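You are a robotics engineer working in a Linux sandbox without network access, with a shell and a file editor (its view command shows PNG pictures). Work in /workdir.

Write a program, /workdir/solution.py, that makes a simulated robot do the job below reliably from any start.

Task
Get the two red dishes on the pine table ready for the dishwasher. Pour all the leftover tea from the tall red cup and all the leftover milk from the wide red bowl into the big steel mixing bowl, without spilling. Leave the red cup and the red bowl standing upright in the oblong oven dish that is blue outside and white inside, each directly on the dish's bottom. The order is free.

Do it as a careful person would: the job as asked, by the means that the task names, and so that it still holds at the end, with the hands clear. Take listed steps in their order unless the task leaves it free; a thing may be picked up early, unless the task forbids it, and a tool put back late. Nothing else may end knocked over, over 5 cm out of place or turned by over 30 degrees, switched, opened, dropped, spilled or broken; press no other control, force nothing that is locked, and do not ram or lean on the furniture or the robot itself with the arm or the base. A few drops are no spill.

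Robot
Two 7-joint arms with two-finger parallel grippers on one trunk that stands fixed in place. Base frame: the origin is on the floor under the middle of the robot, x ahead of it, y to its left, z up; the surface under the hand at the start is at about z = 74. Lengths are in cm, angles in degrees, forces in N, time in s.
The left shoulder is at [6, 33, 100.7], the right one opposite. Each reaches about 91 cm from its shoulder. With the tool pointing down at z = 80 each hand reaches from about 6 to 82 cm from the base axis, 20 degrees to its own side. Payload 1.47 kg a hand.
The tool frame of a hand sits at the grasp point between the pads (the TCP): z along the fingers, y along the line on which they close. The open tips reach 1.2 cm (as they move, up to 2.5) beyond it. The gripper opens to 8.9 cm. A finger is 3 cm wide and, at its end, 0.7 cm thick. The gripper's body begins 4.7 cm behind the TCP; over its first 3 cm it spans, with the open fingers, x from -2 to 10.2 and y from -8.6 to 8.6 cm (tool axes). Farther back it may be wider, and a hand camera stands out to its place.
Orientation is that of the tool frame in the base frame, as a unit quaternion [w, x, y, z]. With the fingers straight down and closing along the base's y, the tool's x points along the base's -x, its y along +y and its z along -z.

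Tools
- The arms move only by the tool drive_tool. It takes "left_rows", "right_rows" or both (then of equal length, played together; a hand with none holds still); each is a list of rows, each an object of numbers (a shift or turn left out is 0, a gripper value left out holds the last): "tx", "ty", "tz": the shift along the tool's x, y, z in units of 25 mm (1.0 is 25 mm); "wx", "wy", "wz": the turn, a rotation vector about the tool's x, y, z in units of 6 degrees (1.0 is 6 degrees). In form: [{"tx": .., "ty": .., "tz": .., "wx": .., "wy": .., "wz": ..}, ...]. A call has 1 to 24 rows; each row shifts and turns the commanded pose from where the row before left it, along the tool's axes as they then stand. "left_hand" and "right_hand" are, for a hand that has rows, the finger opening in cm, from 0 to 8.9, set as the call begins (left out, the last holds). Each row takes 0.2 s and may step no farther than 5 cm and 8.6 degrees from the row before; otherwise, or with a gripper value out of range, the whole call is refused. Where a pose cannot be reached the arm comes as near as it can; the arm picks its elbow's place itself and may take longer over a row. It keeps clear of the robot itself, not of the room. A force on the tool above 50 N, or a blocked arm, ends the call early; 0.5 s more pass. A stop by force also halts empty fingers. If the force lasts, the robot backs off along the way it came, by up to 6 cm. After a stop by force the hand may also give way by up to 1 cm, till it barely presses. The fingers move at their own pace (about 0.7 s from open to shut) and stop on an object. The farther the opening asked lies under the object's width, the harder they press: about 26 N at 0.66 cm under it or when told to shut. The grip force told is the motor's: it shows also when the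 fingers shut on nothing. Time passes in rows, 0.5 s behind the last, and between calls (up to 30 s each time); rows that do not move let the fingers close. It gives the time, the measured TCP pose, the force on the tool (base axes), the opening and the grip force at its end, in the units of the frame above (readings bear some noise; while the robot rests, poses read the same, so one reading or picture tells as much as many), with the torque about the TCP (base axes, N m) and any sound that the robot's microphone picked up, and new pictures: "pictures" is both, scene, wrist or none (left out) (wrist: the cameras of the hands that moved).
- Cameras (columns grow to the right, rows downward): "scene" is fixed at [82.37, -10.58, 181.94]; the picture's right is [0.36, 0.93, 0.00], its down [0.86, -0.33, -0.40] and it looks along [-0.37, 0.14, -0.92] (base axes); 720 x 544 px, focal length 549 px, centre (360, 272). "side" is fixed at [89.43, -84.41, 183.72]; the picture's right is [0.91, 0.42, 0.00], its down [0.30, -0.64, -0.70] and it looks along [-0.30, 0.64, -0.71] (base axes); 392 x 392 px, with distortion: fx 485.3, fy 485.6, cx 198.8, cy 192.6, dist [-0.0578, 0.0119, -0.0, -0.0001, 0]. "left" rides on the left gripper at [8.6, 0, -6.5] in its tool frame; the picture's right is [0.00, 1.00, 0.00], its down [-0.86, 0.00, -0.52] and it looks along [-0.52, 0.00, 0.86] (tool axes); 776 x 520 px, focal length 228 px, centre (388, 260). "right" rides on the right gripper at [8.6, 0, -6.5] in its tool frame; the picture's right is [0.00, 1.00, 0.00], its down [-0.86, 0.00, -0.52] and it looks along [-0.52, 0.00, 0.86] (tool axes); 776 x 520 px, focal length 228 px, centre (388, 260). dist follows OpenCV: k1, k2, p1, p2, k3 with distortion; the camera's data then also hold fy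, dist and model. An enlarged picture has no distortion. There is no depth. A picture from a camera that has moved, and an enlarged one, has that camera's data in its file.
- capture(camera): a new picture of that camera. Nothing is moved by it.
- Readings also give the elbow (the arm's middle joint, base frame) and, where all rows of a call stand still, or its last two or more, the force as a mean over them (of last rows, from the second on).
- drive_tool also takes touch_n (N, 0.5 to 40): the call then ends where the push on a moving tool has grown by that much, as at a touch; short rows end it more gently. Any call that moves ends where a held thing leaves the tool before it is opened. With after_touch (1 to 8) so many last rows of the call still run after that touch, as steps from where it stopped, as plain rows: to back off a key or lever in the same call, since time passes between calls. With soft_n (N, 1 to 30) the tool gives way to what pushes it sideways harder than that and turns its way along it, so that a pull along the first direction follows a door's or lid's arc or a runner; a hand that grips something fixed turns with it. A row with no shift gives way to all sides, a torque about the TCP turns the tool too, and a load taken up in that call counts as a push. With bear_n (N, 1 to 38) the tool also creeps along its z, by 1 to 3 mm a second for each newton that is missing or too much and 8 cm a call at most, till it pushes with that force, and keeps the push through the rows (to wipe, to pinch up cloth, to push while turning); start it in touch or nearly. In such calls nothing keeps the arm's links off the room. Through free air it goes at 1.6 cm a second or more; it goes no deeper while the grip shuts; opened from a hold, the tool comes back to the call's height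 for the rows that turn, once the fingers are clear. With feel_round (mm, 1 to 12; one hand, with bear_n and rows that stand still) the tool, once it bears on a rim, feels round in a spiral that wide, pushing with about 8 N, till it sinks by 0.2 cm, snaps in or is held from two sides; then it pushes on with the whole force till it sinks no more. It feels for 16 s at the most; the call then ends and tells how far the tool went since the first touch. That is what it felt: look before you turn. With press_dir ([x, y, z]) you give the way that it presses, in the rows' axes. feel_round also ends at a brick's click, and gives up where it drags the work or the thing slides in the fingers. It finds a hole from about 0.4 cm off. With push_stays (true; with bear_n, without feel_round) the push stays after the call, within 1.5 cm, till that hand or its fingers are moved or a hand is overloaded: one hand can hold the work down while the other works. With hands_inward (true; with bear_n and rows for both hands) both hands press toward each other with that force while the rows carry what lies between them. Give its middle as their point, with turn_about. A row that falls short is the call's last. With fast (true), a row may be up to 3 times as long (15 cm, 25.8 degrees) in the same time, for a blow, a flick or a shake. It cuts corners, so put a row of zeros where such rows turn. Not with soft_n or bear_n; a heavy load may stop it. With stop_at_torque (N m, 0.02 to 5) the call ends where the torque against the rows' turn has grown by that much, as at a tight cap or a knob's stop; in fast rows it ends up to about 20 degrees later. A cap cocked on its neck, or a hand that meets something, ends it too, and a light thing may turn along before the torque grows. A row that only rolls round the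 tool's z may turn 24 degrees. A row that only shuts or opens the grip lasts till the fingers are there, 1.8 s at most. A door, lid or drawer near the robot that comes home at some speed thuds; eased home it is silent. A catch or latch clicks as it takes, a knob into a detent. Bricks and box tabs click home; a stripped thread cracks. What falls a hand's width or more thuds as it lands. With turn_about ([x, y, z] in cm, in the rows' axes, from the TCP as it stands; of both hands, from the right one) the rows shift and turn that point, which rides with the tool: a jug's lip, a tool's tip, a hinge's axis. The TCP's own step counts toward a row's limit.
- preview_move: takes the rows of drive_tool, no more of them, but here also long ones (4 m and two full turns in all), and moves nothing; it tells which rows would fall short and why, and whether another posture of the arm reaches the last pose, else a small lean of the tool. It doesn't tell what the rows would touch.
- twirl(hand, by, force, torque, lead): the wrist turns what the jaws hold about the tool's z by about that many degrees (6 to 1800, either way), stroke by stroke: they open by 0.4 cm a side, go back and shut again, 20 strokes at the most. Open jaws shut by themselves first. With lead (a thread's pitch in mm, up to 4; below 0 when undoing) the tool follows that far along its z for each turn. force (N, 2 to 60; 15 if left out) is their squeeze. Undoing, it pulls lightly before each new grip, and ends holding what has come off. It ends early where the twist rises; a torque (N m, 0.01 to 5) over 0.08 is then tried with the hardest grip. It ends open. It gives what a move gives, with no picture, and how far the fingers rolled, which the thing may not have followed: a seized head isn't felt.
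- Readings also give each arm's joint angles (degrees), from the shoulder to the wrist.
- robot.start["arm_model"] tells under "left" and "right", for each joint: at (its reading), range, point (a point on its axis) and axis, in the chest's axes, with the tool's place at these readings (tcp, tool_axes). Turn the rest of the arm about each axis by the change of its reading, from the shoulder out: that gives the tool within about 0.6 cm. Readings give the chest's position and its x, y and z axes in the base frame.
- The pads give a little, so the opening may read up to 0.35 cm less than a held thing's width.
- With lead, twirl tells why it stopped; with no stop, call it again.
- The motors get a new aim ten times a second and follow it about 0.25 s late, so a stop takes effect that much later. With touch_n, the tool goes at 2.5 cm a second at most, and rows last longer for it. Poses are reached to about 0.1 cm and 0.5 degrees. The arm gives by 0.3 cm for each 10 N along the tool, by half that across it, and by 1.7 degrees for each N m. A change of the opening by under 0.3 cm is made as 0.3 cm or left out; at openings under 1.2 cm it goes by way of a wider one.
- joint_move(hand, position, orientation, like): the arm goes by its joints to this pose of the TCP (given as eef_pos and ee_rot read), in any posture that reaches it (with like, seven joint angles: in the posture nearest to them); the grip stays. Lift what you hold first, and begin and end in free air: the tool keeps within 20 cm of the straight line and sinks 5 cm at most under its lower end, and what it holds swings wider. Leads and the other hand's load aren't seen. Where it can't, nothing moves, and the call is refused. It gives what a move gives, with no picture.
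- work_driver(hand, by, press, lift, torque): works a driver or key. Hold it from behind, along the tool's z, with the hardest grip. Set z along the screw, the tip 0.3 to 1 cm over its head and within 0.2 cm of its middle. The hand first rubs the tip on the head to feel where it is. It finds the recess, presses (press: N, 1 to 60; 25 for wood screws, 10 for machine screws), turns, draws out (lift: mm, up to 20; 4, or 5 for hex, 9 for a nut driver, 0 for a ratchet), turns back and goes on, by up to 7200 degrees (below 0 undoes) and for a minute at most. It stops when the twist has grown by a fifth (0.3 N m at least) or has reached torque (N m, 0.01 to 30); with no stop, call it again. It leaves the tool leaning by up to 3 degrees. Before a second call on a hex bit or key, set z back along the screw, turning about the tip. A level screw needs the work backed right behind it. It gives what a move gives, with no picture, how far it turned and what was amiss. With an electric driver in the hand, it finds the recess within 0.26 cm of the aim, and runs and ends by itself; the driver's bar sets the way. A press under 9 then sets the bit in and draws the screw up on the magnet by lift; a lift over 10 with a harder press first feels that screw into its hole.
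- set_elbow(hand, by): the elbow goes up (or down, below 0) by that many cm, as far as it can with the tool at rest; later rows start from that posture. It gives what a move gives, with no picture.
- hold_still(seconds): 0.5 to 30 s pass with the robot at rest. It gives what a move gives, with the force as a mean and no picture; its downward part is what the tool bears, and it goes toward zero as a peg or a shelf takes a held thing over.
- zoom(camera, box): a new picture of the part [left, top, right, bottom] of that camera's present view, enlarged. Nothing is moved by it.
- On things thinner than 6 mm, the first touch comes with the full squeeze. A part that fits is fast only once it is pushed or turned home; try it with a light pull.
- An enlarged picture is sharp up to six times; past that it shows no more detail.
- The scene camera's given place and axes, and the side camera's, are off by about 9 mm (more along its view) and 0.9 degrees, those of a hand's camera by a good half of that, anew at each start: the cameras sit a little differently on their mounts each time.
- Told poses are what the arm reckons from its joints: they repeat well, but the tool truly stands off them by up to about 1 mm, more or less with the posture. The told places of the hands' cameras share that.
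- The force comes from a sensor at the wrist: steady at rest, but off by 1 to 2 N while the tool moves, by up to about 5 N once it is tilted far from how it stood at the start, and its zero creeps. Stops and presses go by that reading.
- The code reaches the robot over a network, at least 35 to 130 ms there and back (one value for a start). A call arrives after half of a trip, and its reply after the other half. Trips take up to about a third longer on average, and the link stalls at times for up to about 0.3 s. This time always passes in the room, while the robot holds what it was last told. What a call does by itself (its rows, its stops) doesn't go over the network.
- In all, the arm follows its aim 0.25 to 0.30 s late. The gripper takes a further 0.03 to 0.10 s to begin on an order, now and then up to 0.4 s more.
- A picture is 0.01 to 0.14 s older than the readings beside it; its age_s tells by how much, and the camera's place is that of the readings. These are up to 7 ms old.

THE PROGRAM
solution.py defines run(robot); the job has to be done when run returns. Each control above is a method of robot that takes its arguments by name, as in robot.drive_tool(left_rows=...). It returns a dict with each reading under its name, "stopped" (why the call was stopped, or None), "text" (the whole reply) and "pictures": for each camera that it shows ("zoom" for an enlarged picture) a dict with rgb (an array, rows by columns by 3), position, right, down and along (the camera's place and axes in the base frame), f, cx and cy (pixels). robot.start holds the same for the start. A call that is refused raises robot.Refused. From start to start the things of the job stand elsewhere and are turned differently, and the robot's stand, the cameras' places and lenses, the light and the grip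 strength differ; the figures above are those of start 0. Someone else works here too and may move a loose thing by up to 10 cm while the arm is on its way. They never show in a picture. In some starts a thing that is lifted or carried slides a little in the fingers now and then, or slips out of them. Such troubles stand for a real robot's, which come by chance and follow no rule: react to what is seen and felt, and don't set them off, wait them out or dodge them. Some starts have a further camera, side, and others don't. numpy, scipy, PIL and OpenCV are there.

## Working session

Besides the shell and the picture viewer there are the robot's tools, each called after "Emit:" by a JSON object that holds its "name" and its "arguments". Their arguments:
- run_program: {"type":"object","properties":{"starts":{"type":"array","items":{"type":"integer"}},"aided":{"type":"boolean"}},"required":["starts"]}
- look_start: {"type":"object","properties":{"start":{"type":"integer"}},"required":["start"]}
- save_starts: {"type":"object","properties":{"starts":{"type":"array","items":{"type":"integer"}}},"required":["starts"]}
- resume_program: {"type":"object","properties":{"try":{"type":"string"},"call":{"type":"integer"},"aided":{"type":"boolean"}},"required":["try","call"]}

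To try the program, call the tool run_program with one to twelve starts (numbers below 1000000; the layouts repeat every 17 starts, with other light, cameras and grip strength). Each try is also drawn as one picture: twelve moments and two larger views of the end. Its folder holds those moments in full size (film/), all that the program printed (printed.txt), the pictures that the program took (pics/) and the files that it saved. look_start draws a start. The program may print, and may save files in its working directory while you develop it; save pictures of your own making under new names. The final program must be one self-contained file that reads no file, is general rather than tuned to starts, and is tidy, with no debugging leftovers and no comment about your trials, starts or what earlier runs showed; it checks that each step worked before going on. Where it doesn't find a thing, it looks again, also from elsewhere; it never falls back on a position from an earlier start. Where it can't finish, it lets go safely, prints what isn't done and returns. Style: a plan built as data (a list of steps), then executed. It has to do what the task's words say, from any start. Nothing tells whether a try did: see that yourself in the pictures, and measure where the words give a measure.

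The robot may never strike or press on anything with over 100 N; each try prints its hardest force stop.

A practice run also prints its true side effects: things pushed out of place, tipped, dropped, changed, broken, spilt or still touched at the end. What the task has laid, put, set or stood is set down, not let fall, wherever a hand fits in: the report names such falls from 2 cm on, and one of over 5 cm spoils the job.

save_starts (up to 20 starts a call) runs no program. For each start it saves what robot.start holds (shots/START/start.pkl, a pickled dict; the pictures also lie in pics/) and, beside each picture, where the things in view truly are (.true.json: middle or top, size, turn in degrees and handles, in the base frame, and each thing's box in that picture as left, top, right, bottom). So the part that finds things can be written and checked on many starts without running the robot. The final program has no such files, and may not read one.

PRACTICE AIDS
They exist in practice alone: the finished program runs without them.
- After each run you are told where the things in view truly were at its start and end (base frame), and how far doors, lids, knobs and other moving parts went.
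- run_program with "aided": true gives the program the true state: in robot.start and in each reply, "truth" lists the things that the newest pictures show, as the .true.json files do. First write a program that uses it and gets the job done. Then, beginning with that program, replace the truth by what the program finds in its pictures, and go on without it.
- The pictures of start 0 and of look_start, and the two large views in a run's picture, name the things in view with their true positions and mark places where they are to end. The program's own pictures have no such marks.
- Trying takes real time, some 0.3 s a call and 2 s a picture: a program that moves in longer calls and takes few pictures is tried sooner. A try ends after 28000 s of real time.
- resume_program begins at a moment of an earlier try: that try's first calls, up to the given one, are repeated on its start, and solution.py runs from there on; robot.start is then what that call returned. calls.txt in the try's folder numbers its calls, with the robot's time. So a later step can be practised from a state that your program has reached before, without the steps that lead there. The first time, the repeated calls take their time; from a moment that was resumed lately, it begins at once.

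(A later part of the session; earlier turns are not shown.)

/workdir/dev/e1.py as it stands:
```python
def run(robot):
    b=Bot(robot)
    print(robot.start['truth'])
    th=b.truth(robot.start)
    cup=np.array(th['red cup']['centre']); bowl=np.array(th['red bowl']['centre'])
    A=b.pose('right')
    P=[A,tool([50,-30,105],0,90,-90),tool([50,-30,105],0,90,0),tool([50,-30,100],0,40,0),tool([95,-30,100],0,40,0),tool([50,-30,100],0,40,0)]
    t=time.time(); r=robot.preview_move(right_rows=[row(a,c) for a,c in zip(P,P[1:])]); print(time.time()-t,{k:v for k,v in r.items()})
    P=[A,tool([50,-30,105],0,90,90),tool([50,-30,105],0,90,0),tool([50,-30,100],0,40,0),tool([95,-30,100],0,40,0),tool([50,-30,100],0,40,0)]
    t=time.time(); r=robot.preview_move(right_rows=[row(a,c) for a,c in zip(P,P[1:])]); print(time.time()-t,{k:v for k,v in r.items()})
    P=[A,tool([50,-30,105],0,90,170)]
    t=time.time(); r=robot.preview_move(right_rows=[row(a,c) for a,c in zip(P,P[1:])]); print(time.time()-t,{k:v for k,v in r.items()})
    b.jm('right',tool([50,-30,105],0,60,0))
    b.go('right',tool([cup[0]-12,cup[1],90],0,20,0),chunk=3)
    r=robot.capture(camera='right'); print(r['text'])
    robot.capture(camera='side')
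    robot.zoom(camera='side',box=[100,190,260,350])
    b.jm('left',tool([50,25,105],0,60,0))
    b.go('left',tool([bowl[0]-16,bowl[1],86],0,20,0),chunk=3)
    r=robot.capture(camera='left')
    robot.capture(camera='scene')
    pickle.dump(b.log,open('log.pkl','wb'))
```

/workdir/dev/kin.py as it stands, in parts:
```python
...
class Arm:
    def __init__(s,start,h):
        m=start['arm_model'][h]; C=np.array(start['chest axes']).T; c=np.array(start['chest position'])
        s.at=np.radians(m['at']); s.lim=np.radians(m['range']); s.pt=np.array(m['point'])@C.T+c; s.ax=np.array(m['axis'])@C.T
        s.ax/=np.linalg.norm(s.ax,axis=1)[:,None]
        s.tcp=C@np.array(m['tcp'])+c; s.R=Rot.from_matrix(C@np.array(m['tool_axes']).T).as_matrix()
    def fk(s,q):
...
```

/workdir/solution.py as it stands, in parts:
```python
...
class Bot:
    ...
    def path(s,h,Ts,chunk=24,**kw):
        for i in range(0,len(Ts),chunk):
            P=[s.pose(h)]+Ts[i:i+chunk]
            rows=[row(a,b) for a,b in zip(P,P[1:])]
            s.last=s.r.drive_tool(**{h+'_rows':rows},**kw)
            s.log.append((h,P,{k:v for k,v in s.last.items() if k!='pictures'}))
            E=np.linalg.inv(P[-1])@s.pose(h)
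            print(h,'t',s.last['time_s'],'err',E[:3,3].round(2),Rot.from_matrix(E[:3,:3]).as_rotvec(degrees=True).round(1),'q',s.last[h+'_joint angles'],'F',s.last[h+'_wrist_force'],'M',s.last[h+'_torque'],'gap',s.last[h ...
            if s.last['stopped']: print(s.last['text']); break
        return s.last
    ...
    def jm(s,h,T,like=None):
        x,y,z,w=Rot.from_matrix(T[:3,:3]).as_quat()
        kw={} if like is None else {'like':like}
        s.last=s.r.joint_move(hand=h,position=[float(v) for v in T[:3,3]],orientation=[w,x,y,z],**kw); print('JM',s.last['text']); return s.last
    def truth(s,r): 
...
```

View /workdir/pics/v.png

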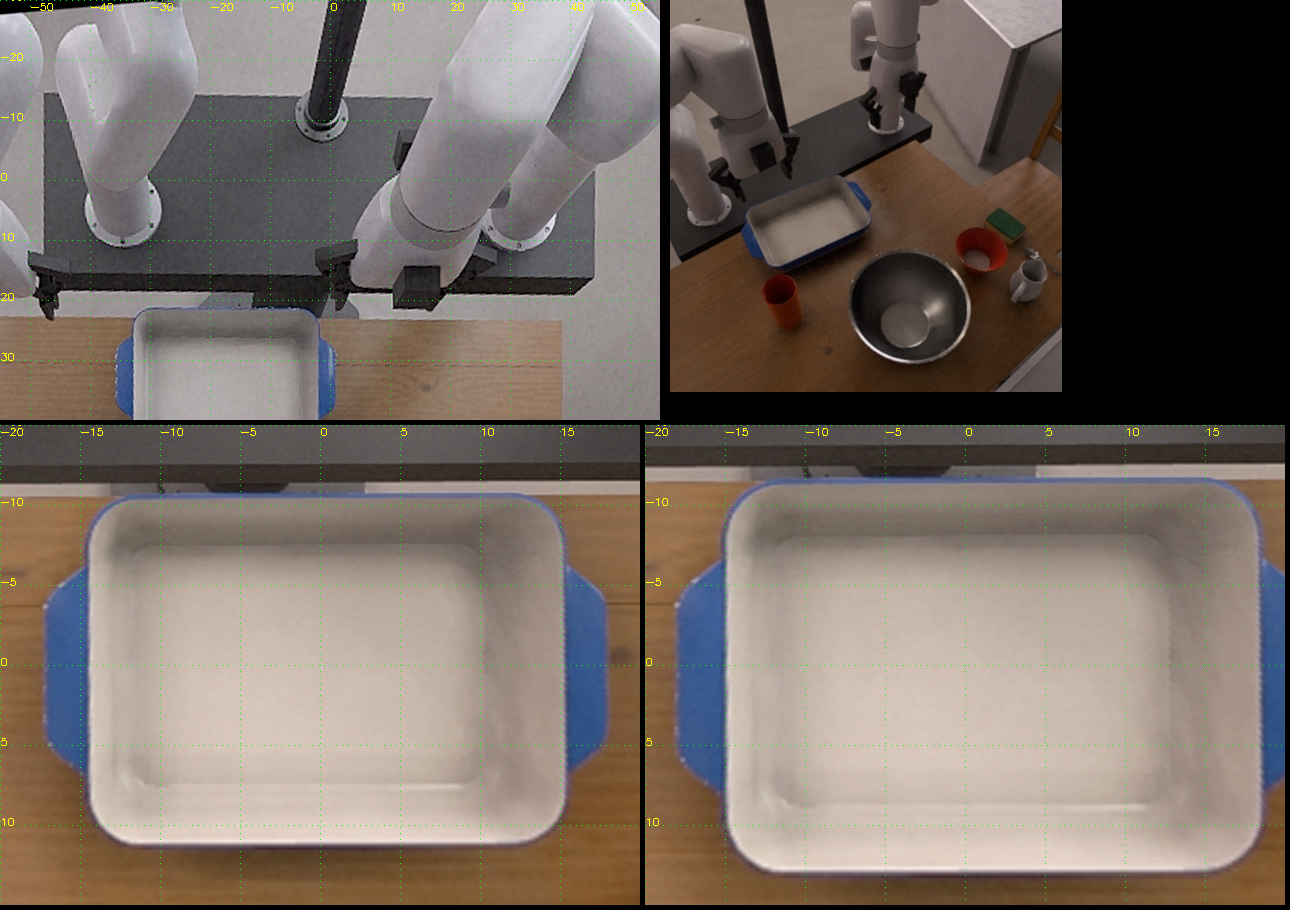

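```bash
mkdir -p /workdir/src && cd /workdir && cat > src/10_geometry.py <<'E'
"""Empty the red cup and the red bowl into the steel bowl, then stand both in the oven dish.

Lengths are in cm and angles in degrees. Poses are 4 x 4 matrices in the base frame.
"""
from dataclasses import dataclass, field
from itertools import pairwise, product

import cv2
import numpy as np
from scipy.spatial.transform import Rotation

# ---------------------------------------------------------------- things

TABLE = 74.0
TRAVEL = TABLE + 17.0  # whatever travels stays above this, clear of all that stands on the table


@dataclass(frozen=True)
class Round:
    """A round vessel, given by the (height, radius) pairs of its outer wall."""
    name: str
    colour: str
    wall: tuple

    @property
    def height(self):
        return self.wall[-1][0]

    @property
    def radius(self):
        return self.wall[-1][1]

    def rings(self, count):
        """Points on the wall in the vessel's own frame, as rings by count by 3."""
        turn = np.linspace(0, 2 * np.pi, count, endpoint=False)
        return np.array([np.c_[r * np.cos(turn), r * np.sin(turn), np.full(count, z)]
                         for z, r in self.wall])


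@dataclass(frozen=True)
class Oblong:
    """An oblong dish: half sizes of its rim and flat bottom, and the reach of its handles."""
    name: str
    height: float
    rim: tuple
    corner: float
    bottom: tuple
    floor: float
    handle: tuple


CUP = Round("red cup", "red", ((0, 2.8), (0.6, 3.1), (3, 3.22), (6, 3.32), (9, 3.42), (12, 3.5), (14.6, 3.58)))
BOWL = Round("red bowl", "red", ((0, 2.6), (0.8, 3.05), (2.2, 3.25), (4, 3.85), (5.6, 4.55), (7.2, 5.35), (8.9, 6.33)))
STEEL = Round("steel bowl", "grey", ((0, 6.0), (4, 10.5), (8, 12.0), (12.5, 12.9)))
DISH = Oblong("oven dish", 6.0, (15.0, 11.0), 3.2, (12.3, 8.4), 0.9, (17.5, 6.0))
CLUTTER_HEIGHT = 10.5


@dataclass
class World:
    """Where the things stand, and the (x, y, radius) of whatever else lies on the table."""
    poses: dict = field(default_factory=dict)
    clutter: list = field(default_factory=list)


# ---------------------------------------------------------------- poses

X, Y, Z = np.eye(3)


def pose(position=(0, 0, 0), rotation=np.eye(3)):
    """Poses from positions and rotation matrices; leading axes broadcast."""
    position, rotation = np.asarray(position, float), np.asarray(rotation, float)
    out = np.zeros(np.broadcast_shapes(position.shape[:-1], rotation.shape[:-2]) + (4, 4))
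    out[..., :3, :3], out[..., :3, 3], out[..., 3, 3] = rotation, position, 1
    return out


def turn_by(vector):
    """Poses that turn by rotation vectors."""
    vector = np.asarray(vector, float)
    matrix = Rotation.from_rotvec(vector.reshape(-1, 3), degrees=True).as_matrix()
    return pose(rotation=matrix.reshape(vector.shape[:-1] + (3, 3)))


def turn(axis, angle):
    return turn_by(np.asarray(angle, float)[..., None] * axis)


def rotation_vector(poses):
    vector = Rotation.from_matrix(poses[..., :3, :3].reshape(-1, 3, 3)).as_rotvec(degrees=True)
    return vector.reshape(poses.shape[:-2] + (3,))


def inverse(poses):
    back = np.swapaxes(poses[..., :3, :3], -1, -2)
    return pose(-(back @ poses[..., :3, 3:])[..., 0], back)


def carry(poses, points):
    """Points given in the frames of these poses, in the base frame."""
    return points @ np.swapaxes(poses[..., :3, :3], -1, -2) + poses[..., None, :3, 3]


def length(vectors):
    return np.sqrt(np.einsum("...i,...i", vectors, vectors))


def bearing(vectors):
    return np.degrees(np.arctan2(vectors[..., 1], vectors[..., 0]))


def direction(angle):
    angle = np.radians(angle)
    return np.stack([np.cos(angle), np.sin(angle), np.zeros_like(angle)], -1)


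def aim(position, heading, pitch, roll=0):
    """A tool that points along a heading, pitched down; at roll 0 its camera is on top."""
    return pose(position) @ turn(Z, heading) @ turn(Y, 90 + np.asarray(pitch)) @ turn(Z, 180 + np.asarray(roll))


def at_height(poses, z):
    out = poses.copy()
    out[..., 2, 3] = z
    return out


def lean(poses):
    """How far the z axis of a pose leans from the vertical."""
    return np.degrees(np.arccos(np.clip(poses[..., 2, 2], -1, 1)))


def apart(a, b):
    """The distance and the angle between poses."""
    step = inverse(a) @ b
    return length(step[..., :3, 3]), length(rotation_vector(step))


def between(a, b, shares):
    """Poses on the straight way from a to b, along a new last batch axis."""
    shares = np.asarray(shares)[:, None]
    out = a[..., None, :, :] @ turn_by(rotation_vector(inverse(a) @ b)[..., None, :] * shares)
    out[..., :3, 3] += (b - a)[..., None, :3, 3] * shares
    return out


def route(stops, step=5.0, swing=12.0, eased=False):
    """The way through these stops in short steps, without the first stop."""
    legs = []
    for a, b in pairwise(np.broadcast_arrays(*stops)):
        distance, angle = apart(a, b)
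        steps = max(distance.max() / step, angle.max() / swing, 1e-3) * (np.pi / 2 if eased else 1)
        shares = np.linspace(0, 1, int(np.ceil(steps)) + 1)[1:]
        legs.append(between(a, b, (1 - np.cos(np.pi * shares)) / 2 if eased else shares))
    return np.concatenate(legs, -3)


E
cat > src/20_planning.py <<'E'
# ---------------------------------------------------------------- the arms and their room

OPEN = 8.9
PLATE_FRONT, POLE = 17.0, (-9.0, 0.0, 3.0)


def hand_balls(opening):
    """Balls (x, y, z, radius) in the tool frame that enclose the hand; the fingers come first."""
    half = opening / 2
    paired = [(0, half + 0.4, 0.6, 1.7), (0, half + 1.0, -2.6, 1.8), (0, 4.2 + half / 2, -6.3, 2.2),
              (0, 2.6, -7.3, 2.7), (0, 2.4, -10.8, 3.6)]
    single = [(8.6, 0, -6.8, 2.6), (5.5, 0, -11, 2.0), (-5.5, 0, -11.5, 3.3), (0, 0, -15, 4.4)]
    return np.array([(x, side * y, z, r) for x, y, z, r in paired for side in (1, -1)] + single)


def column_distance(points, x, y, radius, top):
    side = np.hypot(points[..., 0] - x, points[..., 1] - y) - radius
    above = points[..., 2] - top
    return np.hypot(np.maximum(side, 0), np.maximum(above, 0)) + np.minimum(np.maximum(side, above), 0)


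def oblong_distance(points, half, corner):
    """The signed distance, seen from above, to an oblong with round corners."""
    out = np.abs(points[..., :2]) - np.subtract(half, corner)
    return length(np.maximum(out, 0)) + np.minimum(out.max(-1), 0) - corner


def dish_distance(points, dish):
    local = (points - dish[:3, 3]) @ dish[:3, :3]
    outside = np.minimum(oblong_distance(local, DISH.rim, DISH.corner), oblong_distance(local, DISH.handle, 1.0))
    inside = -oblong_distance(local, np.add(DISH.bottom, 1.0), 2.0)
    return np.hypot(np.maximum(np.maximum(outside, inside), 0), np.maximum(local[..., 2] - DISH.height, 0))


def room(points, world, without):
    """How far points are from the things on the table, but for the one left out."""
    gaps = [column_distance(points, x, y, r, TABLE + CLUTTER_HEIGHT) for x, y, r in world.clutter]
    for thing, at in world.poses.items():
        if thing is DISH:
            gaps.append(dish_distance(points, at))
        elif thing is not without:
            gaps.append(column_distance(points, *at[:2, 3], thing.radius, at[2, 3] + thing.height))
    return np.min(gaps, 0) if gaps else np.full(points.shape[:-1], np.inf)


def penalty(margin, wanted, needed):
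    """Nothing at the wanted margin, 1 at the needed one, and endless below it."""
    return np.where(margin < needed, np.inf, np.square(np.maximum(wanted - margin, 0) / (wanted - needed)))


class Arm:
    """The kinematics of one arm, for many postures at a time."""

    def __init__(self, start, name):
        model = start["arm_model"][name]
        chest = pose(start["chest position"], np.array(start["chest axes"]).T)
        frames = [pose(point, Rotation.align_vectors([axis], [Z])[0].as_matrix())
                  for point, axis in zip(model["point"], model["axis"])]
        frames.append(pose(model["tcp"], Rotation.from_matrix(np.array(model["tool_axes"]).T).as_matrix()))
        self.name = name
        self.side = np.sign(frames[0][1, 3])
        self.links = [chest @ frames[0]] + [inverse(a) @ b for a, b in pairwise(frames)]
        self.zero = np.array(model["at"])
        self.low, self.high = np.array(model["range"]).T
        self.shoulder = self.links[0][:3, 3]
        self.first_sense = self.links[0][2, 2]

    def frames(self, joints):
        """The frames of the seven joints and of the tool."""
        angle = np.radians(joints - self.zero)
        spin = np.tile(np.eye(4), angle.shape + (1, 1))
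        spin[..., 0, 0] = spin[..., 1, 1] = np.cos(angle)
        spin[..., 1, 0] = np.sin(angle)
        spin[..., 0, 1] = -spin[..., 1, 0]
        out, frame = [], self.links[0]
        for i in range(7):
            out.append(frame @ spin[..., i, :, :])
            frame = out[-1] @ self.links[i + 1]
        return np.stack(out + [frame], -3)

    def toward(self, joints, goal, damping=2e-4):
        """One step toward the goal by the least motion of the joints, as the arm itself takes it."""
        frames = self.frames(joints)
        tool, axes = frames[:, 7], frames[:, :7, :3, 2]
        swing = np.cross(axes, tool[:, None, :3, 3] - frames[:, :7, :3, 3]) / 100
        jacobian = np.concatenate([swing, axes], -1)
        error = np.c_[(goal - tool)[:, :3, 3] / 100, np.radians(rotation_vector(goal @ inverse(tool)))]
        square = np.swapaxes(jacobian, 1, 2) @ jacobian + damping * np.eye(6)
        step = np.degrees(jacobian @ np.linalg.solve(square, error[..., None]))[..., 0]
        return joints + step * np.minimum(1, 30 / (np.abs(step).max(1, keepdims=True) + 1e-9))

    def postures(self, goals):
        """Elbow-up postures for the goals, from several first guesses, with each one's goal number."""
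        guesses = np.array([(a, 0, -a, 110, b, c, 0) for a, b, c in
                            ((0, 0, 50), (0, 0, -50), (0, 90, 50), (0, -90, 50), (0, 90, -50), (0, -90, -50))], float)
        index = np.repeat(np.arange(len(goals)), len(guesses))
        joints = np.tile(guesses, (len(goals), 1))
        wrists = carry(goals, np.array([[0, 0, -22.0]]))[index, 0]
        joints[:, 0] += self.first_sense * bearing(wrists - self.shoulder)
        facing = inverse(self.frames(joints)[:, 7]) @ goals[index]
        joints[:, 6] += np.sign(self.links[7][2, 2]) * bearing(facing[:, :3, 0])
        for damping in np.geomspace(3e-2, 2e-4, 16):
            joints = self.toward(joints, goals[index], damping)
        return (joints + 180 - (self.low + self.high) / 2) % 360 - 180 + (self.low + self.high) / 2, index

    def follow(self, joints, paths):
        """The postures in which the arm follows each of these paths."""
        out = []
        for k in range(paths.shape[1]):
            joints = self.toward(self.toward(joints, paths[:, k]), paths[:, k])
            out.append(joints)
        return np.stack(out, 1)

    def balls(self, frames, opening):
        """Centres and radii of balls that enclose the hand and the arm from the elbow on."""
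        hand = hand_balls(opening)
        elbow, wrist = frames[..., 3, :3, :], frames[..., 5, :3, :]
        links = [(carry(frames[..., 7, :, :], np.array([[0, 0, z]]))[..., 0, :], 4.6) for z in (-20.0, -25.0)]
        links += [(joint[..., 3] + side * joint[..., 2], 5.0) for joint in (wrist, elbow) for side in (-5, 5)]
        links += [(wrist[..., 3] + share * (elbow - wrist)[..., 3], 7.0) for share in (0.25, 0.6)]
        centres = np.concatenate([carry(frames[..., 7, :, :], hand[:, :3]), np.stack([c for c, _ in links], -2)], -2)
        return centres, np.r_[hand[:, 3], [r for _, r in links]]

    def cost(self, postures, paths, world, opening, target=None, load=None):
        """How tight and awkward it is to pass through these postures; endless if it can't be done.

        The hand may touch the target. The load is points that ride in the tool frame.
        """
        frames = self.frames(postures)
        distance, angle = apart(frames[:, :, 7], paths)
        centres, radii = self.balls(frames, opening)
        hand = len(hand_balls(opening))
        free = np.minimum(room(centres, world, target), centres[..., 2] - TABLE) - radii
        near = centres[..., :hand + 4, :]
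        own = [column_distance(near, self.shoulder[0], side * self.shoulder[1], 7.0, self.shoulder[2] + 8)
               for side in (1, -1)] + [column_distance(near, *POLE, np.inf)]
        total = (3 * penalty(free[..., :hand].min((1, 2)), 2.0, 0.2)
                 + 3 * penalty(free[..., hand:].min((1, 2)), 5.0, 1.0)
                 + 3 * penalty((np.min(own, 0) - radii[:hand + 4]).min((1, 2)), 7.0, 1.5)
                 + 3 * penalty(np.minimum(postures - self.low, self.high - postures).min((1, 2)), 30, 5)
                 + 3 * penalty(-length(frames[:, :, 5, :3, 3] - self.shoulder).max(1), -58.0, -63.8)
                 + 2 * penalty(length(frames[:, :, 5, :3, 3] - self.shoulder).min(1), 27.0, 17.0)
                 + 2 * penalty(frames[:, :, 3, 2, 3].min(1) - self.shoulder[2], 18.0, -4.0)
                 + 2 * penalty((self.side * frames[:, :, 3, 1, 3]).min(1), 14.0, 2.0)
                 + penalty(-(distance + angle / 3).max(1), -0.3, -1.2)
                 + length(np.diff(postures, axis=1)).sum(1) / 150)
        if load is not None:
            points = carry(paths, load[:, None])
            total += 3 * penalty(room(points, world, target).min((1, 2)), 1.5, 0.2)
        return total

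    def try_paths(self, joints, paths, world, opening, target=None, load=None):
        """The costs of following the paths from these postures, and the postures on the way."""
        postures = self.follow(joints, paths)
        return self.cost(postures, paths, world, opening, target, load), postures


# ---------------------------------------------------------------- ways to hold, pour and set down

@dataclass(frozen=True)
class Handling:
    """How a vessel is handled; grips are (tool pose in the vessel's frame, cost) pairs."""
    grips: tuple
    approach: tuple  # the way back from the grip, in the vessel's frame
    opening: float
    width: tuple     # the least and greatest finger gap of a good hold
    lips: tuple      # bearings on the rim over which it may be poured
    tilt: float
    spot: float      # how far from the dish's middle it is stood


HANDLING = {
    CUP: Handling(
        grips=tuple((aim((-back, 0, CUP.height - depth), 0, pitch), cost)
                    for pitch, back, depth, cost in ((22, 0.6, 4.6, 0), (35, 0.4, 2.9, 1.5), (50, 0.1, 2.3, 3.0))),
        approach=(-6.5, 0, 3.5), opening=OPEN, width=(6.0, 7.5), lips=(55, 75), tilt=115, spot=7.3),
    BOWL: Handling(
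        grips=tuple((aim((-5.45, 0, 7.6), 0, 61, roll), 0) for roll in (90, -90)),
        approach=(-2.9, 0, 5.2), opening=4.0, width=(0.05, 1.2), lips=(45, 65, 85), tilt=105, spot=6.4),
}
TILT_STEP = 10


@dataclass
class Options:
    """Alternatives side by side: the hold, the tool's path, the postures before and after, the cost."""
    hold: np.ndarray
    path: np.ndarray
    before: np.ndarray
    after: np.ndarray
    cost: np.ndarray
    origin: np.ndarray  # which of the options of the step before each one goes on from

    def __getitem__(self, index):
        return Options(*(value[index] for value in vars(self).values()))

    def __len__(self):
        return len(self.cost)

    def best(self, count, each=None):
        """The cheapest that can be done, with at most so many from each origin."""
        order = np.argsort(self.cost)[:np.isfinite(self.cost).sum()]
        if each:
            rank = np.array([(self.origin[order[:i]] == self.origin[k]).sum() for i, k in enumerate(order)], int)
            order = order[rank < each]
        return self[order[:count]]

    def times(self, *choices):
        """Each option once for every combination of the choices, and the choices beside them."""
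        table = np.array(list(product(range(len(self)), *choices)), float).reshape(-1, len(choices) + 1)
        out = self[table[:, 0].astype(int)]
        out.origin = table[:, 0].astype(int)
        return out, *table[:, 1:].T


def load_of(vessel, holds):
    return carry(inverse(holds), vessel.rings(12)[::3].reshape(-1, 3))


def upright(at):
    """The nearest pose with a vertical z axis."""
    return pose(at[..., :3, 3]) @ turn(Z, bearing(at[..., :3, 0]))


def approach_stops(vessel, at, hold):
    """The tool high over the vessel, just before it, and at its grip."""
    near = at @ pose(HANDLING[vessel].approach) @ hold
    return at_height(near, np.maximum(near[..., 2, 3] + 4, TRAVEL + 4)), near, at @ hold


def plan_picks(arm, vessel, world):
    how, foot = HANDLING[vessel], world.poses[vessel][:3, 3]
    styles, offsets = np.array(list(product(range(len(how.grips)), range(-105, 106, 15)))).T
    holds = np.array([how.grips[style][0] for style in styles])
    at = pose(foot) @ turn(Z, bearing(foot - arm.shoulder) + offsets)
    high, near, grip = approach_stops(vessel, at, holds)
    joints, index = arm.postures(high)
    path = route([high, high, near, grip, at_height(at, TRAVEL) @ holds])[index]
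    cost, postures = arm.try_paths(joints, path, world, how.opening, vessel)
    cost += np.array([how.grips[style][1] for style in styles[index]]) + np.square(joints[:, 2] / 90)
    return Options(holds[index], path, joints, postures[:, -1], cost, index)


def pour_poses(vessel, holds, steel, lips, headings, shifts, tilts):
    """Tool poses that tip the vessel over a lip which hangs low over the steel bowl.

    The tool keeps its heading, so the arm mostly rolls its wrist.
    """
    tipped = turn_by(direction(lips + 90)[:, None] * tilts[:, None])
    tipped = turn(Z, headings[:, None] - bearing((tipped @ holds[:, None])[..., :3, 2])) @ tipped
    lip = vessel.radius * direction(lips) + vessel.height * Z
    tools = tipped @ pose(-lip)[:, None] @ holds[:, None]
    flow = (tipped[..., :3, :3] @ (direction(lips) + Z)[:, None, :, None])[..., 0]
    tools[..., :3, 3] += shifts[:, None] - 1.5 * direction(bearing(flow))
    hand = hand_balls(HANDLING[vessel].width[1])
    load = load_of(vessel, holds)
    points = np.concatenate([carry(tools, hand[:, :3]), carry(tools, load[:, None])], -2)
    reach = np.r_[hand[:, 3], np.zeros(load.shape[1])] + 2.0
    beyond = np.maximum(length(points[..., :2]) - STEEL.radius - reach, 0)
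    tools[..., 2, 3] += (STEEL.height + reach - points[..., 2] - 0.7 * beyond).max(-1)
    tools[..., :3, 3] += steel[:3, 3]
    return tools


def plan_pours(arm, vessel, world, lifted):
    """Ways on from the lifted vessel: to the steel bowl, and over its lip till it is empty."""
    how, steel = HANDLING[vessel], world.poses[STEEL]
    out, lips, offsets, shorts = lifted.times(np.outer((1, -1), how.lips).ravel(), range(-40, 41, 20), (0, 3.5))
    outward = bearing(steel[:3, 3] - arm.shoulder)
    tilts = np.linspace(0, how.tilt, how.tilt // TILT_STEP + 1)
    tipping = pour_poses(vessel, out.hold, steel, lips, outward + offsets, -shorts[:, None] * direction(outward), tilts)
    over = at_height(tipping[:, 0] @ inverse(out.hold), TRAVEL) @ out.hold
    path = np.concatenate([route([out.path[:, -1], over], 7, 15), tipping], 1)
    cost, postures = arm.try_paths(out.after, path, world, how.width[1], vessel, load_of(vessel, out.hold))
    lip_height = (tipping @ inverse(out.hold)[:, None])[:, len(tilts) * 2 // 3:, 2, 3].mean(1)
    cost += out.cost + shorts / 3 + (lip_height - TRAVEL) / 8
    return Options(out.hold, np.concatenate([over[:, None], tipping], 1), out.after,
                   postures[:, -len(tilts) - 1], cost, out.origin)


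def plan_places(arm, vessel, world, lifted, free_end=None):
    """Ways on from the lifted vessel: to a spot in the dish, down, and away with open fingers.

    Their paths are the tool over the spot and at it. The end toward free_end is best left free.
    """
    how, dish = HANDLING[vessel], world.poses[DISH]
    out, ends, sides, offsets = lifted.times((1, -1), (-2.5, 0, 2.5), range(-100, 101, 20))
    feet = carry(dish, np.c_[ends * how.spot, sides, np.full(len(out), DISH.floor)])
    at = pose(feet) @ turn(Z, bearing(feet - arm.shoulder) + offsets)
    over = at_height(at, TRAVEL) @ out.hold
    high, near, grip = approach_stops(vessel, at, out.hold)
    there, postures = arm.try_paths(out.after, route([out.path[:, 0], over, grip], 7, 15), world,
                                    how.width[1], vessel, load_of(vessel, out.hold))
    back, postures = arm.try_paths(postures[:, -1], route([grip, grip, near, high]), world, how.opening, vessel)
    cost = out.cost + there + back / 2 + np.abs(sides) / 10
    for other in HANDLING:
        if other is not vessel and other in world.poses:
            gap = length((feet - world.poses[other][:3, 3])[:, :2]) - vessel.radius - other.radius
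            cost += 2 * penalty(gap, 4.0, 1.0)
    if free_end is not None:
        cost += 2 * (length(feet - free_end) < length(2 * dish[:3, 3] - feet - free_end))
    return Options(out.hold, np.stack([over, grip], 1), out.after, postures[:, -1], cost, out.origin)


def plan_job(arm, vessel, world, full, free_end):
    """Picks from which the rest of the vessel's job can be done, with the cost of all of it."""
    picks = plan_picks(arm, vessel, world).best(24, each=2)
    if not len(picks):
        return picks
    lifted = picks[:]
    lifted.path = picks.path[:, -1:]
    roots = np.arange(len(picks))
    if full:
        lifted = plan_pours(arm, vessel, world, lifted).best(24, each=2)
        roots = lifted.origin
        if not len(lifted):
            return picks[:0]
    places = plan_places(arm, vessel, world, lifted, free_end).best(8, each=1)
    out = picks[roots[places.origin]]
    out.cost = places.cost
    return out


E
cat > dev/lay.py <<'E'
import pickle,json,glob,numpy as np
def code(*names):
    ns={'__name__':'sol'}
    import types,sys
    m=types.ModuleType('sol'); sys.modules['sol']=m
    exec(compile(''.join(open(f).read() for f in sorted(glob.glob('/workdir/src/*.py')) if not names or any(n in f for n in names)),'sol','exec'),m.__dict__); return m
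def truth(i):
    th={}
    for f in glob.glob(f'/workdir/shots/{i}/pics/*.true.json'):
        for t in json.load(open(f))['things']: th[t['name']]=t
    return th
def start(i): return pickle.load(open(f'/workdir/shots/{i}/start.pkl','rb'))
def world(S,i):
    th=truth(i); w=S.World()
    for k,n in ((S.CUP,'red cup'),(S.BOWL,'red bowl'),(S.STEEL,'steel mixing bowl'),(S.DISH,'oven dish')):
        t=th[n]; w.poses[k]=S.pose([*t['centre'][:2],74])@S.turn(S.Z,t['yaw'] if k is S.DISH else 0)
    return w
E
cat > dev/p1.py <<'E'
import sys,time; sys.path.insert(0,'dev')
from lay import *
np.set_printoptions(suppress=True,linewidth=200,precision=1)
S=code('10_','20_')
for i in map(int,sys.argv[1:]):
    st=start(i); w=world(S,i); arms=[S.Arm(st,h) for h in ('left','right')]
    for v in (S.BOWL,S.CUP):
        res=[]
        for a in arms:
            t=time.time(); o=S.plan_job(a,v,w,True,arms[1].shoulder if v is S.BOWL else None); dt=time.time()-t
            if len(o):
                p=o[:1]; g=p.path[0,-1]; l=p[:]; l.path=p.path[:,-1:]; l.cost=l.cost*0
                po=S.plan_pours(a,v,w,l).best(4); pl=S.plan_places(a,v,w,po,arms[1].shoulder if v is S.BOWL else None).best(1)
                po=po[pl.origin]
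                print(i,v.name,a.name,'%.1fs'%dt,o.cost[:3],'head %.0f pitch %.0f'%(S.bearing(g[:3,2]),S.lean(g)-90),p.before[0].round(),'pour %.1f'%po.cost[0],po.after[0].round(),'place %.1f'%(pl.cost[0]-po.cost[0]),pl.after[0].round())
                res.append((o.cost[0],pl.path[0,-1]@S.inverse(pl.hold[0])))
            else: print(i,v.name,a.name,'%.1fs'%dt,'none')
        if res: w.poses[v]=min(res,key=lambda r:r[0])[1]
E
python3 dev/p1.py 0 3 8 11 14
```

```text
0 red bowl left 3.8s [3.4 3.4 3.4] head -56 pitch 61 [ -0.  18.  -2. 103.  34.  48.  12.] pour 2.0 [19. 21.  5. 94. 26. 46. 30.] place 0.9 [ 11.   2.  13. 118.  24.  78. -43.]
0 red bowl right 1.2s [6.7 6.7 6.9] head 39 pitch 61 [ 39.  42.   0.  71.  -0.  38. -90.] pour 3.0 [ 54.  15. -28. 105. -20.  42. -32.] place 1.0 [ 85.   1.  -6. 121. -30.  69.  28.]
0 red cup left 3.0s [5.  5.  5.1] head -32 pitch 22 [  50.   35.   -1.   90. -125.   19.  133.] pour 1.7 [ 45.  28. -11.  94. -87.  39. 113.] place 2.0 [ 79.   8.  14. 129. -73.  79. 136.]
0 red cup right 3.0s [3.4 3.5 3.5] head 66 pitch 22 [ -23.   16.   -1.  118.   74.   75. -132.] pour 1.7 [   2.   21.   17.  104.   90.   39. -117.] place 1.3 [ -10.   23.   14.  108.   39.  103. -143.]
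3 red bowl left 3.1s [7.2 7.2 7.2] head -89 pitch 61 [15. 24. -2. 93. 34. 60. -2.] pour 5.5 [39. 44. -0. 59. 24. 57. 37.] place 1.3 [ 14.  11.   2. 108.  24.  79. -40.]
3 red bowl right 4.3s [3.3 3.3 3.3] head 1 pitch 61 [ 42.  11.  -3. 115. -30.  35. -30.] pour 2.1 [ 26.   1. -14. 120. -31.  42. -24.] place 0.7 [ 51.   0.  17. 124. -35.  56.  10.]
3 red cup left 3.1s [8.  8.2 8.3] head -54 pitch 22 [  72.   28.   -1.   99. -130.   21.  139.] pour 4.5 [ 56.  45. -13.  69. -74.  37. 100.] place 2.3 [ 93.  16.  -3. 116. -38. 105. 149.]
3 red cup right 3.0s [6.  6.  6.1] head -90 pitch 22 [ 37.  -5.   3. 143. -46.  97. 148.] pour 2.0 [ 26.   8. -12. 120. -96.  43. 122.] place 2.3 [ 73.  25.  29. 108. -65. 101. 140.]
8 red bowl left 2.5s none
8 red bowl right 3.1s [3.4 3.4 3.5] head 57 pitch 61 [ 49.  34. -14.  83.  27.  38.  55.] pour 2.1 [ 21.  21. -21.  95.  38.  50.  23.] place 0.6 [ 45.  15.   3. 105.  33.  57.  -4.]
8 red cup left 1.9s [14.2 14.3] head -48 pitch 22 [ 77.  12.   6. 153.  41. -57. -12.] pour 9.3 [ 67.  72. -63.  60.  64.   9.  -4.] place 4.1 [139.  15. -43. 153. 107. -61. -19.]
8 red cup right 3.2s [4.4 4.4 4.4] head 120 pitch 22 [ -13.    7.   -3.  128.   41.  102. -150.] pour 2.1 [  -1.   26.    4.   96.   90.   41. -114.] place 0.8 [   6.    9.   15.  128.   71.   75. -135.]
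11 red bowl left 3.4s [6.2 6.2 6.2] head 71 pitch 61 [ 23.  21.  -1.  96. -31.  68.  17.] pour 4.9 [ 27.  42.  12.  63. -33.  58. -32.] place 1.0 [ 45.   6.  19. 116. -32.  70.  28.]
11 red bowl right 1.0s [6.7 6.7 7. ] head 47 pitch 61 [47. 42. -0. 70.  0. 39. 90.] pour 3.0 [ 3. 25.  9. 90. 23. 47. 32.] place 0.7 [  0.  11.  24. 111.  26.  67. -22.]
11 red cup left 0.1s none
11 red cup right 3.4s [3. 3. 3.] head 45 pitch 22 [ -20.   25.    1.  106.   89.   56. -126.] pour 1.6 [   1.   30.   10.   90.   86.   39. -111.] place 0.9 [ -14.   16.    6.  118.   54.   92. -139.]
14 red bowl left 3.3s [6.6 6.6 6.6] head 94 pitch 61 [ 32.  11.   1. 107. -23.  81.  44.] pour 5.1 [ 28.  42.  12.  63. -33.  58. -33.] place 1.1 [ 46.  11.  27. 114. -41.  45. -11.]
14 red bowl right 3.4s [3.3 3.3 3.3] head 99 pitch 61 [45. 27. -3. 90. 33. 51. 15.] pour 2.0 [ 26.  23. -21.  92.  38.  51.  23.] place 0.9 [ 20. -10. -25. 130.  20.  77. -44.]
14 red cup left 0.1s none
14 red cup right 2.7s [5.1 5.2 5.2] head 59 pitch 22 [ -30.   26.    3.  105.   74.   72. -127.] pour 1.7 [  -4.   29.   16.   94.   85.   37. -113.] place 3.0 [ -41.   -2.  -15.  139.   44.   98. -149.]
```

```bash
cd /workdir && python3 - <<'E'
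p='src/20_planning.py'; s=open(p).read()
s=s.replace("return at_height(near, np.maximum(near[..., 2, 3] + 4, TRAVEL + 4)), near, at @ hold","return at_height(near, HOVER), near, at @ hold")
open(p,'w').write(s)
p='src/10_geometry.py'; s=open(p).read()
s=s.replace("clear of all that stands on the table\n","clear of all that stands on the table\nHOVER = TABLE + 26.0   # an empty hand comes and goes at this height\n")
open(p,'w').write(s)
E
cat > src/40_hands.py <<'E'
# ---------------------------------------------------------------- driving

class Trouble(Exception):
    """A step didn't work out."""


class Slipped(Trouble):
    """The vessel is no longer between the fingers."""


class Body:
    """The robot, with its newest readings."""

    def __init__(self, robot):
        self.robot, self.readings = robot, dict(robot.start)

    def call(self, control, **arguments):
        try:
            reply = getattr(self.robot, control)(**arguments)
        except self.robot.Refused as refusal:
            raise Trouble(f"{control} was refused: {refusal}") from None
        self.readings.update(reply)
        return reply

    def picture(self, camera):
        return self.call("capture", camera=camera)["pictures"][camera]


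def rows_along(start, path):
    path = np.concatenate([start[None], path])
    steps = inverse(path[:-1]) @ path[1:]
    numbers = np.c_[steps[:, :3, 3] / 2.5, rotation_vector(steps) / 6]
    return [dict(zip(("tx", "ty", "tz", "wx", "wy", "wz"), row)) for row in numbers.tolist()]


class Hand:
    """One arm and its gripper."""
    ROWS = 24

    def __init__(self, body, name):
        self.body, self.name = body, name
        self.arm = Arm(body.robot.start, name)
        self.held = self.hold = None
        self.parked = False

    def reading(self, key):
        return np.array(self.body.readings[f"{self.name}_{key}"], float)

    @property
    def tool(self):
        return pose(self.reading("eef_pos"), Rotation.from_quat(np.roll(self.reading("ee_rot"), -1)).as_matrix())

    @property
    def gap(self):
        return float(self.reading("finger_gap"))

    @property
    def load(self):
        """The pose of the held vessel."""
        return self.tool @ inverse(self.hold)

    def now(self):
        """The present state, as an option to plan on from."""
        joints = self.reading("joint angles")[None]
        return Options(self.hold[None], self.tool[None, None], joints, joints, np.zeros(1), np.zeros(1, int))

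    def holds(self, vessel):
        least, most = HANDLING[vessel].width
        return least <= self.gap <= most

    def drive(self, path, **extras):
        """Play the path, a row to each pose. Tells why it was stopped, if it was."""
        self.parked = False
        for k in range(0, len(path), self.ROWS):
            part = path[k:k + self.ROWS]
            stopped = self.body.call("drive_tool", **{f"{self.name}_rows": rows_along(self.tool, part)}, **extras)["stopped"]
            if self.held and not self.holds(self.held):
                raise Slipped(f"the {self.held.name} has left the {self.name} hand")
            if stopped:
                return stopped
            distance, angle = apart(self.tool, part[-1])
            if distance > 1.0 or angle > 4.0:
                return f"short by {distance:.1f} cm and {angle:.0f} degrees"
        return None

    def move(self, *stops, step=3.5, swing=7.5, eased=True):
        stopped = self.drive(route([self.tool, *stops], step, swing, eased))
        if stopped:
            raise Trouble(f"the {self.name} hand was stopped: {stopped}")

    def reaches(self, stops):
        reply = self.body.call("preview_move", **{f"{self.name}_rows": rows_along(self.tool, stops)})
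        return "fall short" not in reply["text"]

    def swing_to(self, goal, like):
        """Go to a pose in free air by the joints, with empty fingers."""
        self.parked = False
        reply = self.body.call("joint_move", hand=self.name, position=goal[:3, 3].tolist(), like=list(map(float, like)),
                               orientation=np.roll(Rotation.from_matrix(goal[:3, :3]).as_quat(), 1).tolist())
        if reply["stopped"] or apart(self.tool, goal)[0] > 1.5:
            raise Trouble(f"the {self.name} hand didn't get there: {reply['stopped']}")

    def set_fingers(self, opening):
        self.drive(np.repeat(self.tool[None], 2, 0), **{f"{self.name}_hand": opening})

    def rise(self):
        if self.tool[2, 3] < HOVER - 1:
            self.move(at_height(self.tool, HOVER))

    def park(self):
        """Go out to the side, clear of the other arm and of the cameras' view of the table."""
        if not self.parked:
            self.rise()
            out = 55 * self.arm.side
            place = self.arm.shoulder + 30 * direction(out) + 13 * Z
            self.swing_to(aim(place, out, 90), (self.arm.first_sense * out, -30, 0, 125, 0, 85, 0))
            self.parked = True


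E
cat > dev/aided_job.py <<'E'
NAMES={CUP:'red cup',BOWL:'red bowl',STEEL:'steel mixing bowl',DISH:'oven dish'}
def run(robot):
    np.set_printoptions(suppress=True,linewidth=200,precision=2)
    body=Body(robot); hands=[Hand(body,h) for h in ('left','right')]; w=World()
    orig=body.call
    def call(c,**k):
        r=orig(c,**k)
        for h in hands:
            if c=='drive_tool' and h.name+'_rows' in k or c=='hold_still' and h.held:
                th={t['name']:t for t in r['truth']}; s=''
                if h.held and NAMES[h.held] in th:
                    t=th[NAMES[h.held]]; s=f"inhand {carry(inverse(h.load),np.array([t['centre']]))[0]} tilt {t['tilt']} vs {lean(h.load):.0f} "+str({k:v for k,v in t.items() if k not in('name','centre','size','yaw','tilt','foot_top_z','box')})
                print(r['time_s'],h.name[0],h.tool[:3,3],'F',h.reading('wrist_force'),'gap',h.gap,h.reading('grasp_force'),s,r['stopped'] or '',r.get('sound',''))
        return r
    body.call=call
    def look(cam='scene'):
        body.picture(cam); th={t['name']:t for t in body.readings['truth']}
        for k,n in NAMES.items():
            if n in th and not any(h.held is k for h in hands):
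                t=th[n]; P=pose([*t['centre'][:2],t['foot_top_z'][0]])@turn(Z,t['yaw'] if k is DISH else 0)
                if k in w.poses and apart(P,w.poses[k])[0]>.5: print('MOVED',n,w.poses[k][:3,3],P[:3,3],t['tilt'])
                w.poses[k]=P
    for h in hands: h.park()
    look()
    for v in (BOWL,CUP):
      how=HANDLING[v]; fe=hands[1].arm.shoulder if v is BOWL else None; full=True
      for attempt in range(3):
       try:
        o,h=min(((plan_job(h.arm,v,w,full,fe),h) for h in hands),key=lambda a:a[0].cost[0] if len(a[0]) else np.inf)
        print('PICK',v.name,h.name,o.cost[:3],o.before[0])
        for g in hands:
            if g is not h: g.park()
        h.rise(); h.swing_to(o.path[0,0],o.before[0]); print(h.reading('joint angles'))
        h.set_fingers(how.opening); look(h.name)
        R=upright(o.path[0,-1]@inverse(o.hold[0]))[:3,:3]
        high,near,grip=approach_stops(v,pose(w.poses[v][:3,3],R),o.hold[0])
        h.move(high,near); look(h.name)
        high,near,grip=approach_stops(v,pose(w.poses[v][:3,3],R),o.hold[0])
        h.move(near,grip,step=2); look(h.name)
        h.set_fingers(0); h.hold=o.hold[0]; h.held=v; del w.poses[v]
        h.move(at_height(h.load,TRAVEL)@h.hold,step=2.5); body.call('hold_still',seconds=1); look(h.name)
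        if full:
            for k in range(3):
                po=plan_pours(h.arm,v,w,h.now()).best(6); pl=plan_places(h.arm,v,w,po,fe).best(1); po=po[pl.origin]
                print('POUR',po.cost,h.reaches(po.path[0]),'lowest z',(po.path[0]@inverse(h.hold))[:,2,3])
                old=w.poses[STEEL]; h.move(po.path[0,0],step=3); look()
                if apart(old,w.poses[STEEL])[0]<1: break
            body.call('hold_still',seconds=1)
            h.move(*po.path[0,1:8],step=2,swing=4,eased=False); look(h.name)
            h.move(*po.path[0,8:],step=2,swing=3,eased=False); look(h.name); look('side')
            body.call('hold_still',seconds=2); look(h.name)
            h.move(*po.path[0,-2::-1],step=3,swing=7,eased=False); body.call('hold_still',seconds=1); look(h.name); full=False
        for k in range(3):
            pl=plan_places(h.arm,v,w,h.now(),fe).best(1); print('PLACE',pl.cost,h.reaches(pl.path[0]))
            old=w.poses[DISH]; h.move(pl.path[0,0]); look(); look(h.name)
            if apart(old,w.poses[DISH])[0]<1: break
        grip=pl.path[0,1]; h.move(pose((0,0,1.4))@grip)
        print('touch',h.drive(route([h.tool,pose((0,0,-.9))@grip],.1),touch_n=3)); print(h.load[:3,3])
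        at=upright(h.load); h.held=None; h.set_fingers(how.opening)
        high,near,grip=approach_stops(v,at,h.hold); h.move(near,high,step=2.5); look(h.name); break
       except Slipped as e:
        print('SLIP',e,body.readings['text']); h.held=None; look(h.name); look(); print(body.readings['truth']); h.set_fingers(how.opening); h.rise()
    for h in hands: h.park()
    look()
E
cat src/10_* src/20_* src/40_* dev/aided_job.py > solution.py
```

```text
(no output)
```

Emit:
{"name": "run_program", "arguments": {"starts": [0], "aided": true}}

```text
start 0: the program ran to its end; ended at 139 s after 76 calls; force stops 0; side effects: none; picture: runs/004_start0/film.png
truly, at the start (base frame, cm): red cup middle [61.9, -27.2, 81.3], turned 53.0 degrees; steel mixing bowl middle [73.0, -4.4, 80.2], turned 103.0 degrees; oven dish middle [32.4, -2.4, 77.0], turned 93.0 degrees; red bowl middle [71.9, 20.6, 78.5], turned -98.0 degrees
truly, at the end (base frame, cm): red cup middle [35.1, -9.6, 81.9], turned 127.0 degrees; steel mixing bowl middle [73.0, -4.4, 80.2], turned 103.0 degrees; oven dish middle [32.4, -2.4, 77.0], turned 93.0 degrees; red bowl middle [32.0, 3.7, 79.1], turned 171.0 degrees
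was asked; the commanded pose now lies on the row's line, as far along as the tool got
[32.2   3.95 74.48]
67.2 l [36.8   6.85 82.09] F [-0.9 -0.5 -0.1] gap 4.0 0.1   
70.2 l [ 39.14   8.34 100.01] F [-0.8 -0.1 -0.5] gap 4.0 0.1   
PICK red cup right [3.52 3.57 3.57] [ -23.77   11.13   -0.57  116.98   72.28   76.93 -126.14]
[ -24.6   11.2    0.3  117.    72.3   76.8 -126.3]
85.0 r [ 59.01 -33.68 100.01] F [ 0.7  0.3 -0.3] gap 8.88 0.0   
87.2 r [ 58.95 -33.65  87.45] F [1.  0.4 0. ] gap 8.88 0.1   
89.3 r [ 61.68 -27.8   84.06] F [ 0.7  0.1 -0.5] gap 8.88 0.0   
90.8 r [ 61.66 -27.84  84.08] F [ 0.9 -0.1 -0.2] gap 6.96 25.9   
93.7 r [ 61.65 -27.94 101.06] F [ 1.   0.3 -1.6] gap 6.96 26.1 inhand [0.1  0.04 7.24] tilt 0 vs 0 {}  
95.2 r [ 61.63 -27.93 100.99] F [ 1.1  0.1 -1.8] gap 6.96 25.7 inhand [0.1  0.01 7.21] tilt 0 vs 0 {}  
POUR [1.75] True lowest z [91.   88.5  88.99 89.47 89.91 90.3  90.64 90.9  91.2  93.51 95.77 97.87 99.73]
99.0 r [ 67.71  -3.79 101.08] F [ 0.9  0.  -1.7] gap 6.96 26.0 inhand [0.05 0.01 7.22] tilt 0 vs 0 {}  
100.7 r [ 67.71  -3.8  101.08] F [ 0.8 -0.2 -1.6] gap 6.96 26.2 inhand [0.06 0.01 7.22] tilt 0 vs 0 {}  
105.3 r [67.14 -0.07 95.6 ] F [ 1.   0.3 -1.4] gap 6.96 25.4 inhand [0.1  0.03 7.25] tilt 63 vs 63 {}  
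110.0 r [70.01 -1.55 95.7 ] F [ 0.5  0.  -0.3] gap 6.96 24.6 inhand [0.09 0.01 7.25] tilt 115 vs 115 {}  
112.8 r [70.   -1.55 95.69] F [ 0.6  0.4 -1. ] gap 6.96 24.4 inhand [0.1  0.02 7.25] tilt 115 vs 115 {}  
118.2 r [ 67.76  -3.84 100.95] F [ 0.1  0.2 -0.5] gap 6.96 25.0 inhand [0.07 0.05 7.25] tilt 1 vs 1 {}  
119.7 r [ 67.74  -3.83 100.96] F [ 0.5  0.2 -0.2] gap 6.96 25.2 inhand [0.07 0.03 7.24] tilt 1 vs 0 {}  
PLACE [1.29] True
123.8 r [ 35.75 -10.   100.95] F [ 0.6 -0.1 -0.9] gap 6.96 24.8 inhand [0.01 0.   7.25] tilt 0 vs 0 {}  
126.0 r [ 35.69 -10.06  86.33] F [ 0.6 -0.1 -0.7] gap 6.96 25.0 inhand [ 0.08 -0.02  7.27] tilt 0 vs 0 {}  
130.4 r [ 35.71 -10.01  84.67] F [0.2 0.  0.1] gap 6.96 25.1 inhand [0.04 0.01 7.23] tilt 1 vs 1 {} stopped in row 19 (right hand): the force on the tool changed by as much as was asked; the commanded pose now lies on the row's line, as far along as the tool got 
touch stopped in row 19 (right hand): the force on the tool changed by as much as was asked; the commanded pose now lies on the row's line, as far along as the tool got
[35.18 -9.65 74.67]
131.6 r [ 35.71 -10.01  84.67] F [ 0.5 -0.3 -0.3] gap 8.88 0.0   
134.9 r [ 40.44 -14.37 100.07] F [ 0.2 -0.2 -0.8] gap 8.88 0.0
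```

```bash
cd /workdir; head -24 runs/004_start0/printed.txt | cut -c1-170; cat > dev/mont.py <<'E'
import sys,glob
from PIL import Image, ImageDraw
d=sys.argv[1]; pat=sys.argv[2].split(','); cols=int(sys.argv[3]) if len(sys.argv)>3 else 4; W=int(sys.argv[4]) if len(sys.argv)>4 else 480
fs=sorted(f for f in glob.glob(d+'/pics/*.png') if any(p in f.split('/')[-1] for p in pat) and '/000_' not in f)
H=W*520//776
im=Image.new('RGB',(W*cols,H*((len(fs)+cols-1)//cols)))
for k,f in enumerate(fs):
    a=Image.open(f).convert('RGB'); a.thumbnail((W,H)); ImageDraw.Draw(a).text((3,3),f.split('/')[-1],fill=(255,255,0)); im.paste(a,(W*(k%cols),H*(k//cols)))
im.save('pics/v.png')
E
python3 dev/mont.py runs/004_start0 left,right,side 5 400
```

```text
PICK red bowl left [3.5  3.51 3.52] [-3.66 15.64  1.66 98.58 30.12 53.4  16.66]
[-4.1 15.9  2.3 98.2 29.3 53.7 17.3]
16.1 l [ 67.18  27.51 100.02] F [0.6 0.3 1.2] gap 4.0 0.0   
18.3 l [67.26 27.46 86.77] F [0.5 0.2 1.1] gap 4.0 0.1   
20.2 l [68.74 25.01 81.6 ] F [0.4 0.3 1.4] gap 4.0 0.1   
21.7 l [68.79 25.12 81.57] F [0.5 0.3 1.2] gap 0.56 24.9   
24.5 l [68.7  25.12 98.67] F [ 0.2  0.1 -0.1] gap 0.56 25.5 inhand [ 0.25 -0.    4.62] tilt 2 vs 0 {}  
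26.1 l [68.7  25.1  98.65] F [ 0.3  0.1 -0.1] gap 0.56 24.9 inhand [0.23 0.01 4.64] tilt 2 vs 0 {}  
POUR [2.05] True lowest z [91.   88.5  88.97 89.43 89.85 90.23 90.55 90.81 92.02 93.84 96.25 98.56]
30.0 l [63.31  1.22 98.59] F [0.2 0.3 0. ] gap 0.56 24.5 inhand [0.26 0.02 4.6 ] tilt 2 vs 0 {}  
31.6 l [63.3   1.24 98.56] F [ 0.1  0.3 -0.1] gap 0.56 24.9 inhand [0.19 0.06 4.63] tilt 2 vs 0 {}  
37.1 l [ 64.87 -10.32  97.41] F [0.1 0.5 0.3] gap 0.56 25.6 inhand [ 0.19 -0.02  4.62] tilt 41 vs 42 {}  
39.2 l [66.79 -9.86 96.33] F [0.5 0.5 1.2] gap 0.56 25.3 inhand [ 0.19 -0.03  4.67] tilt 61 vs 63 {}  
43.3 l [68.03 -4.37 98.88] F [-0.3 -0.1  1.9] gap 0.56 24.7 inhand [ 0.25 -0.08  4.62] tilt 104 vs 105 {}  
46.1 l [68.04 -4.4  98.87] F [-0.4 -0.3  1.9] gap 0.56 24.6 inhand [ 0.27 -0.    4.68] tilt 104 vs 105 {}  
51.6 l [62.54 -0.56 96.51] F [ 0.3 -0.1  0.6] gap 0.56 25.2 inhand [ 0.2  -0.06  4.65] tilt 4 vs 5 {}  
53.0 l [63.24  1.26 98.56] F [0.3 0.  0.8] gap 0.56 25.2 inhand [0.2  0.07 4.64] tilt 2 vs 0 {}  
54.6 l [63.22  1.24 98.52] F [0.2 0.2 0.6] gap 0.56 25.2 inhand [ 0.15 -0.    4.68] tilt 2 vs 0 {}  
PLACE [0.99] True
58.9 l [36.71  6.84 98.62] F [-0.5 -0.7 -0.8] gap 0.56 25.0 inhand [ 0.19 -0.02  4.58] tilt 2 vs 0 {}  
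61.2 l [36.73  6.82 83.86] F [-0.9 -0.6 -0.9] gap 0.56 25.3 inhand [ 0.1  -0.03  4.63] tilt 2 vs 0 {}  
65.8 l [36.8   6.85 82.09] F [-0.8 -0.2  0.5] gap 0.56 25.3 inhand [ 0.1  -0.    4.72] tilt 2 vs 0 {} stopped in row 20 (left hand): the force on the tool changed by as m
touch stopped in row 20 (left hand): the force on the tool changed by as much as was asked; the commanded pose now lies on the row's line, as far along as the tool got
[32.2   3.95 74.48]
```

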